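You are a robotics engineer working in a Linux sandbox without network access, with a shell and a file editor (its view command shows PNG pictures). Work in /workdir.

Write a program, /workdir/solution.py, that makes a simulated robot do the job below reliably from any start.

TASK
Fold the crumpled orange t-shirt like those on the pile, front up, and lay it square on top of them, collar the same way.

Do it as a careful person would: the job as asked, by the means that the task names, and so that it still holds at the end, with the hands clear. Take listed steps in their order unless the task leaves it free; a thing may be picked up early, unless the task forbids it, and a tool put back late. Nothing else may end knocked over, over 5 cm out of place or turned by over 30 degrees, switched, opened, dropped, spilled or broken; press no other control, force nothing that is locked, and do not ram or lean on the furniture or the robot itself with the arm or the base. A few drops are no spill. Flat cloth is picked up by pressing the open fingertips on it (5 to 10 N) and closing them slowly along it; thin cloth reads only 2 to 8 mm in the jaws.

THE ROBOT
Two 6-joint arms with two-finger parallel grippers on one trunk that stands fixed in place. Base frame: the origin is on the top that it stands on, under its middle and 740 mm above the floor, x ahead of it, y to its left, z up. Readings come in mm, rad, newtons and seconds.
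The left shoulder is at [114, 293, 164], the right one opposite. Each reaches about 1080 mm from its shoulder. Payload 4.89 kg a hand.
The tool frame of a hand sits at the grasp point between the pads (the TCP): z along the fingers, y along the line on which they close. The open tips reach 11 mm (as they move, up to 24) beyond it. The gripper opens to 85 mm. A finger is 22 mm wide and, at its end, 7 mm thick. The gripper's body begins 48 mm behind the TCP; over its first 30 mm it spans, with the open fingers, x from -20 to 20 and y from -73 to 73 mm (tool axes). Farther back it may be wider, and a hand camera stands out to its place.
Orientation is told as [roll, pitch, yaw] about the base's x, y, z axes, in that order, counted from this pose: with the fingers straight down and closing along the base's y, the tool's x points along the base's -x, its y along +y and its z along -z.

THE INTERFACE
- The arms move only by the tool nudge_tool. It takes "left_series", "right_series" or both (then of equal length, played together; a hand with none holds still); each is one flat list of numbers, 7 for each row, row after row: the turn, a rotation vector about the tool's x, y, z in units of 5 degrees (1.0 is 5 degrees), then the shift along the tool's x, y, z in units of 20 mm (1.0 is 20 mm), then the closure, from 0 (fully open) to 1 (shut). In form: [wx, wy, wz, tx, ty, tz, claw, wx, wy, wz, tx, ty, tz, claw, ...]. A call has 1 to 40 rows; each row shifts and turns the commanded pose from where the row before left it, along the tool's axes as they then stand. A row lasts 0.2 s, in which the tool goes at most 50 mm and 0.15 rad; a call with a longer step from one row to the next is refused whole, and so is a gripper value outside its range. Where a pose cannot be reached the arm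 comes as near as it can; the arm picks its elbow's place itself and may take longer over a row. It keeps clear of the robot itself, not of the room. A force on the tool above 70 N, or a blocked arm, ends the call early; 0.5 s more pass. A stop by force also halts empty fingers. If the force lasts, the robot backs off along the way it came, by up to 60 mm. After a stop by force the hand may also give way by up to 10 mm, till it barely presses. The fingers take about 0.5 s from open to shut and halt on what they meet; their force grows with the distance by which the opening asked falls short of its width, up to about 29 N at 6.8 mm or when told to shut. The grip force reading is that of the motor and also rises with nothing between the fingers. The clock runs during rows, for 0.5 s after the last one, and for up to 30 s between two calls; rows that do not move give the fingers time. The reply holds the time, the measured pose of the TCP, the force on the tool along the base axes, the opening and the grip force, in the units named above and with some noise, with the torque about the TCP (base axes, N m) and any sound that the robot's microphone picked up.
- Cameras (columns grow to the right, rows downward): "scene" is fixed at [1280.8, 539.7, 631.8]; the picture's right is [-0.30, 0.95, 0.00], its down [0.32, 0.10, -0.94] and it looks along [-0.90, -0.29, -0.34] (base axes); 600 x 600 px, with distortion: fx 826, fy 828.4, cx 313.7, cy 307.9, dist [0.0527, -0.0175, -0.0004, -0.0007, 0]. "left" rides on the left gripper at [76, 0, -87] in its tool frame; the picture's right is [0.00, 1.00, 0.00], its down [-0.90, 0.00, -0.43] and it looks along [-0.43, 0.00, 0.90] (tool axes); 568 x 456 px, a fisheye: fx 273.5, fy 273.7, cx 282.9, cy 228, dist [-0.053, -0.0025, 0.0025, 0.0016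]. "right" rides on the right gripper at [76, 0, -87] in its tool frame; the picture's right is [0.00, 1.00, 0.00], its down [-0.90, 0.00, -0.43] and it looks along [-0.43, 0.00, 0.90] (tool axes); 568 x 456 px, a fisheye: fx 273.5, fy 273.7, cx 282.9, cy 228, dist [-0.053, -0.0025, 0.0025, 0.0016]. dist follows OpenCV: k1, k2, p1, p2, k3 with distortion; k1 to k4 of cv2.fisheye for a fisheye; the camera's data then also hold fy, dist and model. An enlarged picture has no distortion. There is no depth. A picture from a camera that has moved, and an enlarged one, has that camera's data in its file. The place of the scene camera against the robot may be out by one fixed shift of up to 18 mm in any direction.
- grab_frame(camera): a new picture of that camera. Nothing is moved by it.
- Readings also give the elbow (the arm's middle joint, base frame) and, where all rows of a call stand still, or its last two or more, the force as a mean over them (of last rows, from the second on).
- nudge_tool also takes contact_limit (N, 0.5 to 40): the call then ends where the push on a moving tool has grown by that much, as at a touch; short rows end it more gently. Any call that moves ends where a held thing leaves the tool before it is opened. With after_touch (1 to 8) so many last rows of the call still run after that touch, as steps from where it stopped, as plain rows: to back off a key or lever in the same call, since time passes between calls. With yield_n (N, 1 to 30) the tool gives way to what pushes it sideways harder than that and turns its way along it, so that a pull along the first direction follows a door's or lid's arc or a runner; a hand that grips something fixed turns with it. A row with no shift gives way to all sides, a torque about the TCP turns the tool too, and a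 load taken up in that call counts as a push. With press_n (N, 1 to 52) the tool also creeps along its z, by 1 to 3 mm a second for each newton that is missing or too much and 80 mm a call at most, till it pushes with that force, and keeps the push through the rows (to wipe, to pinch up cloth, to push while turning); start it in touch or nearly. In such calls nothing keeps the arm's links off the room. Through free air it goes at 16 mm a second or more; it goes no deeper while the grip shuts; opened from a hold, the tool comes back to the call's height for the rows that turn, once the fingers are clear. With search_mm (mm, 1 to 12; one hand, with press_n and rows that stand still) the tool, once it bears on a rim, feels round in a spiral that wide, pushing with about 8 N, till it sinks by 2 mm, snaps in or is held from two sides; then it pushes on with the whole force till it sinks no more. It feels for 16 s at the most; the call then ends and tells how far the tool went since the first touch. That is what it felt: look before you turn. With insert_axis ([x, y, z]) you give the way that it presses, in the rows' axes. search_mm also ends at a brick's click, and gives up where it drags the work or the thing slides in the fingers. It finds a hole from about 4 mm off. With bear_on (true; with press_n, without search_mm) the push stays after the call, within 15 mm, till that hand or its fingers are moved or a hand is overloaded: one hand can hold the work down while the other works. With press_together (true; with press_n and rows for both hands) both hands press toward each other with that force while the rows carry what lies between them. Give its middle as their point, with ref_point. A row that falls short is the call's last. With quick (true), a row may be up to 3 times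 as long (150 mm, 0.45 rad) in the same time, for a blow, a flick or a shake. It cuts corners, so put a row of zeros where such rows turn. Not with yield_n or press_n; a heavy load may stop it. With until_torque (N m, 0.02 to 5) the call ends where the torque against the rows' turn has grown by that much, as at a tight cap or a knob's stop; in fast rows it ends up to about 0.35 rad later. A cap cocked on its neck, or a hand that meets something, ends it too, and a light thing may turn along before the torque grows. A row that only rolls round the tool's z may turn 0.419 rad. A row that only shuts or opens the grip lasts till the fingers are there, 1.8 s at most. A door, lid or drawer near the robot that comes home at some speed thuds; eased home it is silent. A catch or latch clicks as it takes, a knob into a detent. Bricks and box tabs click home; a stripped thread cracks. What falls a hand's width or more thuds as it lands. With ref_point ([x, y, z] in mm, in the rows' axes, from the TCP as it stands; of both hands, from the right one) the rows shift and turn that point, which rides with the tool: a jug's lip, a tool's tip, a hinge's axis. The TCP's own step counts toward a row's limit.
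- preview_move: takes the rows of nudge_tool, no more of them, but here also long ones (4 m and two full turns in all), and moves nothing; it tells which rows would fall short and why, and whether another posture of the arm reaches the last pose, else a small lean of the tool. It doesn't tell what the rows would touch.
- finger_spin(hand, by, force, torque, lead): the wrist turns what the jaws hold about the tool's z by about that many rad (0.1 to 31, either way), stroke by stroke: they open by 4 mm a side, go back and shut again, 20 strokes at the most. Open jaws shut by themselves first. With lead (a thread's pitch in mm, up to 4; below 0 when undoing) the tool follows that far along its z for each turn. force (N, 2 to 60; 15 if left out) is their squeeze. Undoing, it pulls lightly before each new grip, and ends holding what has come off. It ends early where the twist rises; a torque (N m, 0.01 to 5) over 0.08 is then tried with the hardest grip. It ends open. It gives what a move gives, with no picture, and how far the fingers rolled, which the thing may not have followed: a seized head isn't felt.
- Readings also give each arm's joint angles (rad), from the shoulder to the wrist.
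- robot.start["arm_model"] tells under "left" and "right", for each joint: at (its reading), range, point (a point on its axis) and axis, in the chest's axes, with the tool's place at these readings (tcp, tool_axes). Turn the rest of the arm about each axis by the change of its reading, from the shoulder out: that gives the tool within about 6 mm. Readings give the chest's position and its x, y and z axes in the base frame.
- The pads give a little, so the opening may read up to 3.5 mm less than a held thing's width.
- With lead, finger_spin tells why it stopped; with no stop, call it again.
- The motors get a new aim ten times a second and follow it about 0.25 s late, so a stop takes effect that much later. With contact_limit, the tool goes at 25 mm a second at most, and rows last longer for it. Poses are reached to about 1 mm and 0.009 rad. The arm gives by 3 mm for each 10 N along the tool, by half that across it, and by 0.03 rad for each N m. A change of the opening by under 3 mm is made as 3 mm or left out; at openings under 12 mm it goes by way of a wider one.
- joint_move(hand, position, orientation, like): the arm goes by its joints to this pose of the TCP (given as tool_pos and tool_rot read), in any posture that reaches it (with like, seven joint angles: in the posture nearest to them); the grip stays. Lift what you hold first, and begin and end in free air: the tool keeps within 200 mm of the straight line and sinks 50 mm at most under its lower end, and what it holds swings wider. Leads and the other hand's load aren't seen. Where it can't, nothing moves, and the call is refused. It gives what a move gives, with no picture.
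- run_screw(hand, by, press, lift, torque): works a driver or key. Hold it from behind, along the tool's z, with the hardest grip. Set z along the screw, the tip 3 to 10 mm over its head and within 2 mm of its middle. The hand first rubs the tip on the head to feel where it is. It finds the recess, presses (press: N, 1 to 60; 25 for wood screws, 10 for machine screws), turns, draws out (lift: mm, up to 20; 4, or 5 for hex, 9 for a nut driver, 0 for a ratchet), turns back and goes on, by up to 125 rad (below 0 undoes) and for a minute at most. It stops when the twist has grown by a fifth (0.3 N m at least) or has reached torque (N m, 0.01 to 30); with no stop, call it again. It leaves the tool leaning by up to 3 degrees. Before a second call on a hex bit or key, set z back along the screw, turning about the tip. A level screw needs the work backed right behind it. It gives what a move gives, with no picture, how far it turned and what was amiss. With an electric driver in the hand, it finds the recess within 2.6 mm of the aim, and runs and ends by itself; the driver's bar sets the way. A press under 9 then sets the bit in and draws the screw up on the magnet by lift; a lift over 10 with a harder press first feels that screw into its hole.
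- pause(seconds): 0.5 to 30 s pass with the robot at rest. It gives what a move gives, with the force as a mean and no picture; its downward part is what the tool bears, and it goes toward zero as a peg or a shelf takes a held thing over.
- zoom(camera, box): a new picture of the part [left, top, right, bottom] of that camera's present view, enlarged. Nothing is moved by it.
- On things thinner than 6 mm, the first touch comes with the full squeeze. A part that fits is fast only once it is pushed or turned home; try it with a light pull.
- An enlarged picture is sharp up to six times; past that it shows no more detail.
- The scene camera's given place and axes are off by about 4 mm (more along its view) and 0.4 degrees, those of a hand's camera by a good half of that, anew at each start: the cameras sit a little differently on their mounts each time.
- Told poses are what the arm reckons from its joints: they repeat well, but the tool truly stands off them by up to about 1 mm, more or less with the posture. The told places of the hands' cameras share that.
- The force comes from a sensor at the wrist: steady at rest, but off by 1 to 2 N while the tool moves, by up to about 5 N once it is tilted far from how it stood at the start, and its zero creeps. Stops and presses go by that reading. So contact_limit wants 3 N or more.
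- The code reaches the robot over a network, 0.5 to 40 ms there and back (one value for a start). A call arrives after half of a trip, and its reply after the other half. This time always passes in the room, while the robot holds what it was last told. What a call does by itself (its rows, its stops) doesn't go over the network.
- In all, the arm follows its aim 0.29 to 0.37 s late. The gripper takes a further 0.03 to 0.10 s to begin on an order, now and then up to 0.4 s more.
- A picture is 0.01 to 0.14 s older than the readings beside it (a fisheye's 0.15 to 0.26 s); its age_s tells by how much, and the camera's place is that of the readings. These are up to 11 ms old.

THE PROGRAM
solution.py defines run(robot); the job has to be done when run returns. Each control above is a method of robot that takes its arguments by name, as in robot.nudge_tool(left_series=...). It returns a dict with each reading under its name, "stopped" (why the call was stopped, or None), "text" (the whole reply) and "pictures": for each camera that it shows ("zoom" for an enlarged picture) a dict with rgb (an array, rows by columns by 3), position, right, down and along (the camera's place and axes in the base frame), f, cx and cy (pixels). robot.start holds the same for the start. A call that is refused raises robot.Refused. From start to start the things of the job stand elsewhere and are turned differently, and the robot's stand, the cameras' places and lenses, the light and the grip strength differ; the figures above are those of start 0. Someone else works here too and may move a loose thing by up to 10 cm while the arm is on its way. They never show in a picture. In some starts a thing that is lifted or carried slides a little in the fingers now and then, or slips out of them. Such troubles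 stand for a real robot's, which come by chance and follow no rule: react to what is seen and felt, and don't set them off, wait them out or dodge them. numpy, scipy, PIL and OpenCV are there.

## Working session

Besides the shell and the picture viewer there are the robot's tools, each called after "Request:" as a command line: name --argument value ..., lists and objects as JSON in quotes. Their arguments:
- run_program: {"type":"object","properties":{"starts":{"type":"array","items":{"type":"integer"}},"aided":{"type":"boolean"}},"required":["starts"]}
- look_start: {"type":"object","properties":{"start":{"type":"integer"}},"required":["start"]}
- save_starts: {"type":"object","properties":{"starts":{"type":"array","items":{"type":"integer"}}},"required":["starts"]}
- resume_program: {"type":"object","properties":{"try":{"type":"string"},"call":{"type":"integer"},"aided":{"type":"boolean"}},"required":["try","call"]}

Start 0 reads:
time: 0.0
left_tool_pos: [505.6, 462.9, 352.2]
left_tool_rot: [0.0, 0.0, 0.0]
left_contact_force: [0.0, 0.0, 0.0]
left_wrist_torque: [0.0, 0.0, 0.0]
left_width: 85.2
left_grasp_force: 0.0
left_joint angles: [-0.401, -0.154, 0.0, 1.698, 1.545, 1.571, -0.401]
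left_elbow: [3.1, 388.0, 583.9]
right_tool_pos: [386.6, 35.8, 363.3]
right_tool_rot: [0.0, 0.0, 0.0]
right_contact_force: [0.0, 0.0, 0.0]
right_wrist_torque: [0.0, 0.0, 0.0]
right_width: 85.2
right_grasp_force: 0.1
right_joint angles: [0.709, 0.126, 0.0, 1.396, 1.52, 1.571, 0.709]
right_elbow: [95.9, -379.9, 585.9]
chest position: [-0.0, 0.0, 164.1]
chest axes: [[1.0, -0.0002, 0.0], [0.0002, 1.0, 0.0], [0.0, 0.0, 1.0]]
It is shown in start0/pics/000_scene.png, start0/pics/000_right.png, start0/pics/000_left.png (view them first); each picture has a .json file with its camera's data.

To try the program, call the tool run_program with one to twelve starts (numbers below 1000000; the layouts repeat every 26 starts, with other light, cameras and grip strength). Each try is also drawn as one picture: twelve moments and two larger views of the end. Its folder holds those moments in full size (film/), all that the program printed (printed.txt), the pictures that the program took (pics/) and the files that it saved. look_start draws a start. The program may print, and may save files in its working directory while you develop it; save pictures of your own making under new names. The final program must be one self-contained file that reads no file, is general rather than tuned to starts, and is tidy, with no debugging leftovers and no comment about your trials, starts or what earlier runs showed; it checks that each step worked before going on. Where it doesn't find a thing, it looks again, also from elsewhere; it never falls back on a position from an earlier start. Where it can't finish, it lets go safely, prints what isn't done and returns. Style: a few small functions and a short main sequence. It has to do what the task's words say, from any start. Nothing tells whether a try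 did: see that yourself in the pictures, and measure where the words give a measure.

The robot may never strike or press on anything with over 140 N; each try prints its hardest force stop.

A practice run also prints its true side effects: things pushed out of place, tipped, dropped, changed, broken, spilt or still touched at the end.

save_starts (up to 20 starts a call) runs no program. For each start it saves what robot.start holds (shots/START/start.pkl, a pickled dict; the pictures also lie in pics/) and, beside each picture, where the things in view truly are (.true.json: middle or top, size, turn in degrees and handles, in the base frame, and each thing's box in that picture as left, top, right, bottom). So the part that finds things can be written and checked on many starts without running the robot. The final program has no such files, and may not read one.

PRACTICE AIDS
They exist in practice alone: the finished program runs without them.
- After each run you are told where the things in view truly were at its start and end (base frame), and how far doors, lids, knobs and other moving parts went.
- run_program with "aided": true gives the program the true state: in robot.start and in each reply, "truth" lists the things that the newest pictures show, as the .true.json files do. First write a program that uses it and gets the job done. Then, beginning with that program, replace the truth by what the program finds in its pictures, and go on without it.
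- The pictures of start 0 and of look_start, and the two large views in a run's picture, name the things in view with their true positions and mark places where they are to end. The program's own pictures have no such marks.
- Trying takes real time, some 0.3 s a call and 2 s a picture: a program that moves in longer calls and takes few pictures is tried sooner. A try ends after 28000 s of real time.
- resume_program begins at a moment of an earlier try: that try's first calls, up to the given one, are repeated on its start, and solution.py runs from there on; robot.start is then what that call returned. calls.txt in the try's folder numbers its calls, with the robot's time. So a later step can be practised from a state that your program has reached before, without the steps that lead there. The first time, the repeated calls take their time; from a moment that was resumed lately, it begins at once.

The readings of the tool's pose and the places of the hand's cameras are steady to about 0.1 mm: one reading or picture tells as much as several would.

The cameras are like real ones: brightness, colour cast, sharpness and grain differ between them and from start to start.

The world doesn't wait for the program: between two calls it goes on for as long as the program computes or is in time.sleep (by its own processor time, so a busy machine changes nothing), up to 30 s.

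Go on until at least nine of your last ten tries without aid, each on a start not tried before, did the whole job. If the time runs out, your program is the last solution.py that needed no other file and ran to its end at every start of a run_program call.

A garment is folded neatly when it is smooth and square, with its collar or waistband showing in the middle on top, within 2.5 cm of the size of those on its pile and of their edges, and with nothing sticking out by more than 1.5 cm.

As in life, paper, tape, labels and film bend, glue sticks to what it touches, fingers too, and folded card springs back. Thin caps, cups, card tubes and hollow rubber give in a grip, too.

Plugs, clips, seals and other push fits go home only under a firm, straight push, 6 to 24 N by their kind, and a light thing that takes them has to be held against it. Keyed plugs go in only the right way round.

```bash
cd /workdir && ls -laR . | head -50 && cat start0/pics/*.json && nproc && free -g && python3 -c "import sys; print(sys.version)" && pip list 2>/dev/null
```

```text
.:
total 16
drwxr-xr-x  4 agent agent 4096 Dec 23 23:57 .
drwxr-xr-x 22 root  root  4096 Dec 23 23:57 ..
drwxr-xr-x  2 agent agent 4096 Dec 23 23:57 pics
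drwxr-xr-x  3 agent agent 4096 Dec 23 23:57 start0

./pics:
total 8
drwxr-xr-x 2 agent agent 4096 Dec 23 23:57 .
drwxr-xr-x 4 agent agent 4096 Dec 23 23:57 ..

./start0:
total 12
drwxr-xr-x 3 agent agent 4096 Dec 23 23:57 .
drwxr-xr-x 4 agent agent 4096 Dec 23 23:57 ..
drwxr-xr-x 2 agent agent 4096 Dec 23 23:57 pics

./start0/pics:
total 1104
drwxr-xr-x 2 agent agent   4096 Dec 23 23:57 .
drwxr-xr-x 3 agent agent   4096 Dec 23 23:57 ..
-rw-r--r-- 1 agent agent    269 Jan  1  1970 000_left.json
-rw-r--r-- 1 agent agent 366455 Jan  1  1970 000_left.png
-rw-r--r-- 1 agent agent    269 Jan  1  1970 000_right.json
-rw-r--r-- 1 agent agent 329502 Jan  1  1970 000_right.png
-rw-r--r-- 1 agent agent    276 Jan  1  1970 000_scene.json
-rw-r--r-- 1 agent agent 407347 Jan  1  1970 000_scene.png
{"position": [430.1, 463.5, 439.3], "right": [-0.0002, 1.0, -0.0013], "down": [0.9027, 0.0008, 0.4303], "along": [0.4303, -0.001, -0.9027], "f": 273.5, "cx": 282.9, "cy": 228.0, "fy": 273.7, "dist": [-0.053, -0.0025, 0.0025, 0.0016], "model": "fisheye", "age_s": 0.257}{"position": [310.7, 36.3, 450.3], "right": [-0.0001, 1.0, -0.0008], "down": [0.9026, 0.0004, 0.4304], "along": [0.4304, -0.0006, -0.9026], "f": 273.5, "cx": 282.9, "cy": 228.0, "fy": 273.7, "dist": [-0.053, -0.0025, 0.0025, 0.0016], "model": "fisheye", "age_s": 0.207}{"position": [1280.8, 539.7, 631.8], "right": [-0.3045, 0.9525, 0.0], "down": [0.3213, 0.1027, -0.9414], "along": [-0.8967, -0.2867, -0.3373], "f": 826.0, "cx": 313.7, "cy": 307.9, "fy": 828.4, "dist": [0.0527, -0.0175, -0.0004, -0.0007, 0], "model": "radial", "age_s": 0.041}2
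               total        used        free      shared  buff/cache   available
Mem:               3           0           3           0           0           3
Swap:              0           0           0
3.13.15 (main, Aug  5 2026, 12:25:43) [GCC 15.3.0]
```

View /workdir/start0/pics/000_scene.png

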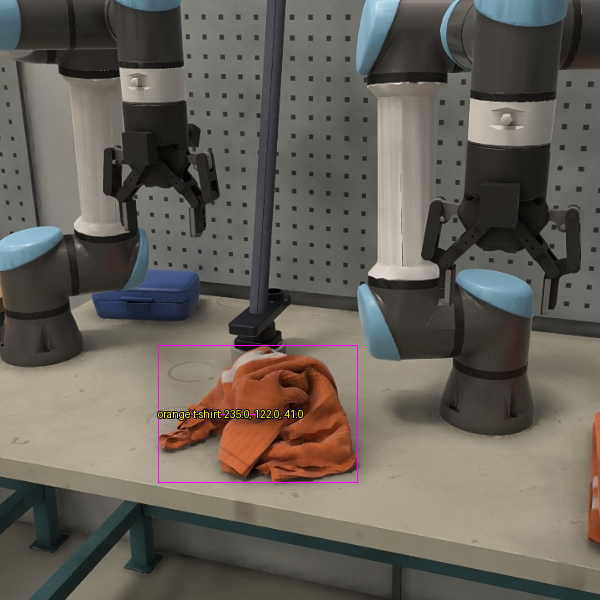

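View /workdir/start0/pics/000_right.png

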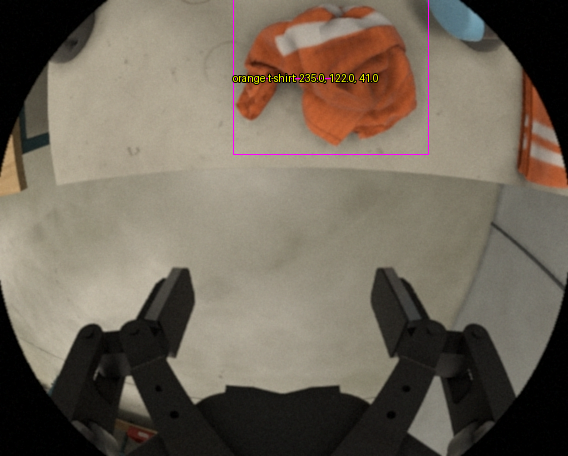

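View /workdir/start0/pics/000_left.png

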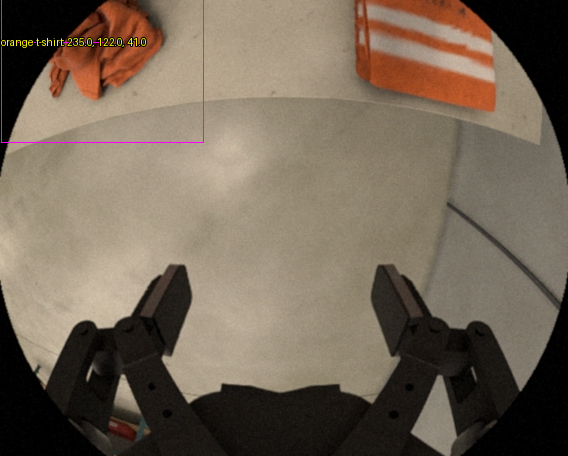

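Request:
save_starts --starts '[0,1,2,3,4,5,6,7,8,9,10,11,12,13,14,15,16,17,18,19]'

```text
shots/0: start.pkl, pics/000_scene.true.json, pics/000_right.true.json, pics/000_left.true.json
shots/1: start.pkl, pics/000_scene.true.json, pics/000_right.true.json, pics/000_left.true.json
shots/2: start.pkl, pics/000_scene.true.json, pics/000_right.true.json, pics/000_left.true.json
shots/3: start.pkl, pics/000_scene.true.json, pics/000_right.true.json, pics/000_left.true.json
shots/4: start.pkl, pics/000_scene.true.json, pics/000_right.true.json, pics/000_left.true.json
shots/5: start.pkl, pics/000_scene.true.json, pics/000_right.true.json, pics/000_left.true.json
shots/6: start.pkl, pics/000_scene.true.json, pics/000_right.true.json, pics/000_left.true.json
shots/7: start.pkl, pics/000_scene.true.json, pics/000_right.true.json, pics/000_left.true.json
shots/8: start.pkl, pics/000_scene.true.json, pics/000_right.true.json, pics/000_left.true.json
shots/9: start.pkl, pics/000_scene.true.json, pics/000_right.true.json, pics/000_left.true.json
shots/10: start.pkl, pics/000_scene.true.json, pics/000_right.true.json, pics/000_left.true.json
shots/11: start.pkl, pics/000_scene.true.json, pics/000_right.true.json, pics/000_left.true.json
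shots/12: start.pkl, pics/000_scene.true.json, pics/000_right.true.json, pics/000_left.true.json
shots/13: start.pkl, pics/000_scene.true.json, pics/000_right.true.json, pics/000_left.true.json
shots/14: start.pkl, pics/000_scene.true.json, pics/000_right.true.json, pics/000_left.true.json
shots/15: start.pkl, pics/000_scene.true.json, pics/000_right.true.json, pics/000_left.true.json
shots/16: start.pkl, pics/000_scene.true.json, pics/000_right.true.json, pics/000_left.true.json
shots/17: start.pkl, pics/000_scene.true.json, pics/000_right.true.json, pics/000_left.true.json
shots/18: start.pkl, pics/000_scene.true.json, pics/000_right.true.json, pics/000_left.true.json
shots/19: start.pkl, pics/000_scene.true.json, pics/000_right.true.json, pics/000_left.true.json
```

Request:
save_starts --starts '[20,21,22,23,24,25,26,27]'

```text
shots/20: start.pkl, pics/000_scene.true.json, pics/000_right.true.json, pics/000_left.true.json
shots/21: start.pkl, pics/000_scene.true.json, pics/000_right.true.json, pics/000_left.true.json
shots/22: start.pkl, pics/000_scene.true.json, pics/000_right.true.json, pics/000_left.true.json
shots/23: start.pkl, pics/000_scene.true.json, pics/000_right.true.json, pics/000_left.true.json
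shots/24: start.pkl, pics/000_scene.true.json, pics/000_right.true.json, pics/000_left.true.json
shots/25: start.pkl, pics/000_scene.true.json, pics/000_right.true.json, pics/000_left.true.json
shots/26: start.pkl, pics/000_scene.true.json, pics/000_right.true.json, pics/000_left.true.json
shots/27: start.pkl, pics/000_scene.true.json, pics/000_right.true.json, pics/000_left.true.json
```

```bash
cd /workdir && ls -R shots/0 && cat shots/0/pics/*.true.json && python3 -c "
import pickle,pprint,numpy as np,cv2,scipy
print(cv2.__version__, scipy.__version__, np.__version__)
d=pickle.load(open('shots/0/start.pkl','rb'))
for k,v in d.items():
    if k=='pictures':
        for c,p in v.items():
            print(c,{a:(b if a!='rgb' else b.shape) for a,b in p.items()})
    else: print(k,':',v)
"; python3 -c "help('modules')" 2>/dev/null | head -90; which gcc g++ cc clang
```

```text
shots/0:
pics
start.pkl

shots/0/pics:
000_left.json
000_left.png
000_left.true.json
000_right.json
000_right.png
000_right.true.json
000_scene.json
000_scene.png
000_scene.true.json
{"time_s": 0.0, "things": [{"name": "orange t-shirt", "centre": [235.0, 122.0, 41.0], "corners": [[374.0, 124.0, 12.0], [292.0, 263.0, 11.0], [120.0, 127.0, 2.0], [304.0, -39.0, 10.0]], "top_z": 125.0, "own_corners": [[269.0, 109.0, 2.0], [349.0, 159.0, 2.0], [225.0, 181.0, 1.0], [313.0, -5.0, 1.0]], "lies_open": 0.14, "neck": [226.0, 129.0, 3.0], "box": [1, -55, 203, 142]}]}{"time_s": 0.0, "things": [{"name": "orange t-shirt", "centre": [235.0, 122.0, 41.0], "corners": [[374.0, 124.0, 12.0], [292.0, 263.0, 11.0], [120.0, 127.0, 2.0], [304.0, -39.0, 10.0]], "top_z": 125.0, "own_corners": [[269.0, 109.0, 2.0], [349.0, 159.0, 2.0], [225.0, 181.0, 1.0], [313.0, -5.0, 1.0]], "lies_open": 0.14, "neck": [226.0, 129.0, 3.0],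 "box": [233, -1, 428, 154]}]}{"time_s": 0.0, "things": [{"name": "orange t-shirt", "centre": [235.0, 122.0, 41.0], "corners": [[374.0, 124.0, 12.0], [292.0, 263.0, 11.0], [120.0, 127.0, 2.0], [304.0, -39.0, 10.0]], "top_z": 125.0, "own_corners": [[269.0, 109.0, 2.0], [349.0, 159.0, 2.0], [225.0, 181.0, 1.0], [313.0, -5.0, 1.0]], "lies_open": 0.14, "neck": [226.0, 129.0, 3.0], "box": [158, 345, 357, 482]}]}4.12.0 1.16.1 2.3.5
stopped : None
text : time: 0.0
left_tool_pos: [505.6, 462.9, 352.2]
left_tool_rot: [0.0, 0.0, 0.0]
left_contact_force: [0.0, 0.0, 0.0]
left_wrist_torque: [0.0, 0.0, 0.0]
left_width: 85.2
left_grasp_force: 0.0
left_joint angles: [-0.401, -0.154, 0.0, 1.698, 1.545, 1.571, -0.401]
left_elbow: [3.1, 388.0, 583.9]
right_tool_pos: [386.6, 35.8, 363.3]
right_tool_rot: [0.0, 0.0, 0.0]
right_contact_force: [0.0, 0.0, 0.0]
right_wrist_torque: [0.0, 0.0, 0.0]
right_width: 85.2
right_grasp_force: 0.1
right_joint angles: [0.709, 0.126, 0.0, 1.396, 1.52, 1.571, 0.709]
right_elbow: [95.9, -379.9, 585.9]
chest position: [-0.0, 0.0, 164.1]
chest axes: [[1.0, -0.0002, 0.0], [0.0002, 1.0, 0.0], [0.0, 0.0, 1.0]]
time : 0.0
left_tool_pos : [505.6, 462.9, 352.2]
left_tool_rot : [0.0, 0.0, 0.0]
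left_contact_force : [0.0, 0.0, 0.0]
left_wrist_torque : [0.0, 0.0, 0.0]
left_width : 85.2
left_grasp_force : 0.0
left_joint angles : [-0.401, -0.154, 0.0, 1.698, 1.545, 1.571, -0.401]
left_elbow : [3.1, 388.0, 583.9]
right_tool_pos : [386.6, 35.8, 363.3]
right_tool_rot : [0.0, 0.0, 0.0]
right_contact_force : [0.0, 0.0, 0.0]
right_wrist_torque : [0.0, 0.0, 0.0]
right_width : 85.2
right_grasp_force : 0.1
right_joint angles : [0.709, 0.126, 0.0, 1.396, 1.52, 1.571, 0.709]
right_elbow : [95.9, -379.9, 585.9]
chest position : [-0.0, 0.0, 164.1]
chest axes : [[1.0, -0.0002, 0.0], [0.0002, 1.0, 0.0], [0.0, 0.0, 1.0]]
scene {'position': array([1280.8,  539.7,  631.8]), 'right': array([-0.3045,  0.9525,  0.    ]), 'down': array([ 0.3213,  0.1027, -0.9414]), 'along': array([-0.8967, -0.2867, -0.3373]), 'f': 826.0, 'cx': 313.7, 'cy': 307.9, 'fy': 828.4, 'dist': array([ 0.0527, -0.0175, -0.0004, -0.0007,  0.    ]), 'model': 'radial', 'age_s': 0.041, 'rgb': (600, 600, 3)}
right {'position': array([310.7,  36.3, 450.3]), 'right': array([-1.e-04,  1.e+00, -8.e-04]), 'down': array([9.026e-01, 4.000e-04, 4.304e-01]), 'along': array([ 4.304e-01, -6.000e-04, -9.026e-01]), 'f': 273.5, 'cx': 282.9, 'cy': 228.0, 'fy': 273.7, 'dist': array([-0.053 , -0.0025,  0.0025,  0.0016]), 'model': 'fisheye', 'age_s': 0.207, 'rgb': (456, 568, 3)}
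left {'position': array([430.1, 463.5, 439.3]), 'right': array([-2.0e-04,  1.0e+00, -1.3e-03]), 'down': array([9.027e-01, 8.000e-04, 4.303e-01]), 'along': array([ 0.4303, -0.001 , -0.9027]), 'f': 273.5, 'cx': 282.9, 'cy': 228.0, 'fy': 273.7, 'dist': array([-0.053 , -0.0025,  0.0025,  0.0016]), 'model': 'fisheye', 'age_s': 0.257, 'rgb': (456, 568, 3)}
arm_model : {'left': {'at': [-0.40073, -0.15272, 0.0, 1.69768, 1.54479, 1.57062, -0.4009], 'range': [[-2.96706, 2.96706], [-1.65806, 1.95477], [0.0, 0.0], [0.03491, 2.86234], [-1.15192, 4.76475], [-2.96706, 2.96706], [-3.05433, 3.05433]], 'point': [[60.0, 420.0, 0.0], [113.8, 292.9, 0.0], [113.8, 292.9, 0.0], [3.2, 388.3, 420.1], [364.0, 541.2, 430.2], [413.5, 424.3, 430.2], [505.6, 463.3, 330.2]], 'axis': [[0.0, 0.0, -1.0], [-0.3901, 0.9208, 0.0], [0.0, 0.0, 0.0], [-0.3901, 0.9208, 0.0], [0.3901, -0.9208, 0.0], [0.9208, 0.3901, 0.0], [-0.0001, 0.0002, 1.0]], 'slides': [False, False, False, False, False, False, False], 'tcp': [505.6, 463.2, 188.2], 'tool_axes': [[-1.0, 0.0002, -0.0001], [0.0002, 1.0, -0.0002], [0.0001, -0.0002, -1.0]]}, 'right': {'at': [0.70791, 0.12514, 0.0, 1.39539, 1.52053, 1.5708, 0.70825], 'range': [[-2.96706, 2.96706], [-1.65806, 1.95477], [0.0, 0.0], [0.03491, 2.86234], [-1.15192, 4.76475], [-2.96706, 2.96706], [-3.05433, 3.05433]], 'point': [[60.0, -420.0, 0.0], [-29.7, -315.2, 0.0], [-29.7, -315.2, 0.0], [95.7, -380.2, 421.7], [393.1, -125.6, 441.4], [310.6, -29.1, 441.4], [386.5, 35.9, 341.4]], 'axis': [[0.0, 0.0, 1.0], [-0.6503, 0.7597, 0.0], [0.0, 0.0, 0.0], [-0.6503, 0.7597, 0.0], [0.6503, -0.7597, 0.0], [-0.7597, -0.6503, 0.0], [0.0, 0.0, -1.0]], 'slides': [False, False, False, False, False, False, False], 'tcp': [386.5, 35.9, 199.4], 'tool_axes': [[-1.0, 0.0002, 0.0], [0.0002, 1.0, 0.0], [0.0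, 0.0, -1.0]]}}

Please wait a moment while I gather a list of all available modules...

OpenGL              _stat               fcntl               readline
PIL                 _statistics         filecmp             reprlib
__future__          _string             fileinput           resource
__hello__           _strptime           fnmatch             rlcompleter
__phello__          _struct             fractions           robot_link
_abc                _suggestions        fsspec              runpy
_aix_support        _symtable           ftplib              sched
_android_support    _sysconfig          functools           scipy
_apple_support      _sysconfigdata__linux_x86_64-linux-gnu gc                  secrets
_ast                _testbuffer         genericpath         select
_asyncio            _testcapi           getopt              selectors
_bisect             _testclinic         getpass             shelve
_blake2             _testclinic_limited gettext             shlex
_bz2                _testexternalinspection glfw                shutil
_codecs             _testimportmultiple glob                signal
_codecs_cn          _testinternalcapi   graphlib            site
_codecs_hk          _testlimitedcapi    grp                 smtplib
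_codecs_iso2022     _testmultiphase     gzip                socket
_codecs_jp          _testsinglephase    hashlib             socketserver
_codecs_kr          _thread             heapq               sqlite3
_codecs_tw          _threading_local    hmac                sre_compile
_collections        _tokenize           html                sre_constants
_collections_abc    _tracemalloc        http                sre_parse
_colorize           _typing             idlelib             ssl
_compat_pickle      _uuid               imaplib             stat
_compression        _warnings           importlib           statistics
_contextvars        _weakref            importlib_resources string
_csv                _weakrefset         inspect             stringprep
_ctypes             _xxtestfuzz         io                  struct
_ctypes_test        _zoneinfo           ipaddress           subprocess
_curses             abc                 itertools           symtable
_curses_panel       absl                json                sys
_datetime           antigravity         keyword             sysconfig
_dbm                argparse            linecache           syslog
_decimal            array               locale              tabnanny
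_elementtree        ast                 logging             tarfile
_functools          asyncio             lzma                tempfile
_gdbm               atexit              mailbox             termios
_hashlib            base64              marshal             test
_heapq              bdb                 math                textwrap
_imp                binascii            mimetypes           this
_interpchannels     bisect              mmap                threading
_interpqueues       builtins            modulefinder        time
_interpreters       bz2                 mujoco              timeit
_io                 cProfile            multiprocessing     tkinter
_ios_support        calendar            netrc               token
_json               cmath               ntpath              tokenize
_locale             cmd                 nturl2path          tomllib
_lsprof             code                numbers             trace
_lzma               codecs              numpy               traceback
_markupbase         codeop              opcode              tracemalloc
_md5                collections         operator            tty
_multibytecodec     colorsys            optparse            turtle
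_multiprocessing    compileall          os                  turtledemo
_opcode             concurrent          pathlib             types
_opcode_metadata    configparser        pdb                 typing
_operator           contextlib          pickle              typing_extensions
_osx_support        contextvars         pickletools         unicodedata
_pickle             copy                pkgutil             unittest
_posixshmem         copyreg             platform            urllib
_posixsubprocess    csv                 plistlib            uuid
_py_abc             ctypes              poplib              venv
_pydatetime         curses              posix               warnings
_pydecimal          cv2                 posixpath           wave
_pyio               dataclasses         pprint              weakref
_pylong             datetime            profile             webbrowser
_pyrepl             dbm                 pstats              wsgiref
_queue              decimal             pty                 xml
_random             difflib             pwd                 xmlrpc
_sha1               dis                 py_compile          xxlimited
_sha2               doctest             pyclbr              xxlimited_35
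_sha3               email               pydoc               xxsubtype
_signal             encodings           pydoc_data          zipapp
_sitebuiltins       ensurepip           pyexpat             zipfile
_socket             enum                queue               zipimport
_sqlite3            errno               quopri              zipp
_sre                etils               random              zlib
_ssl                faulthandler        re                  zoneinfo

Enter any module name to get more help.  Or, type "modules spam" to search
for modules whose name or summary contain the string "spam".
which: no gcc in (/usr/local/sbin:/usr/local/bin:/usr/sbin:/usr/bin:/sbin:/bin)
which: no g++ in (/usr/local/sbin:/usr/local/bin:/usr/sbin:/usr/bin:/sbin:/bin)
which: no cc in (/usr/local/sbin:/usr/local/bin:/usr/sbin:/usr/bin:/sbin:/bin)
which: no clang in (/usr/local/sbin:/usr/local/bin:/usr/sbin:/usr/bin:/sbin:/bin)
```

```bash
cd /workdir && mkdir -p dev view && cat > dev/mont.py <<'E'
import pickle,numpy as np,cv2
for c in ['scene','left','right']:
    for part in range(2):
        ims=[]
        for s in range(part*14,part*14+14):
            d=pickle.load(open(f'shots/{s}/start.pkl','rb'))
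            im=d['pictures'][c]['rgb'][:,:,::-1].copy()
            im=cv2.resize(im,(400,400 if c=='scene' else 320),interpolation=cv2.INTER_AREA)
            cv2.putText(im,str(s),(5,25),0,0.9,(0,255,255),2)
            ims.append(im)
        ims.append(ims[0]*0)
        cv2.imwrite(f'view/m_{c}{part}.png',np.vstack([np.hstack(ims[i*5:i*5+5]) for i in range(3)]))
E
python3 dev/mont.py
```

```text
(no output)
```

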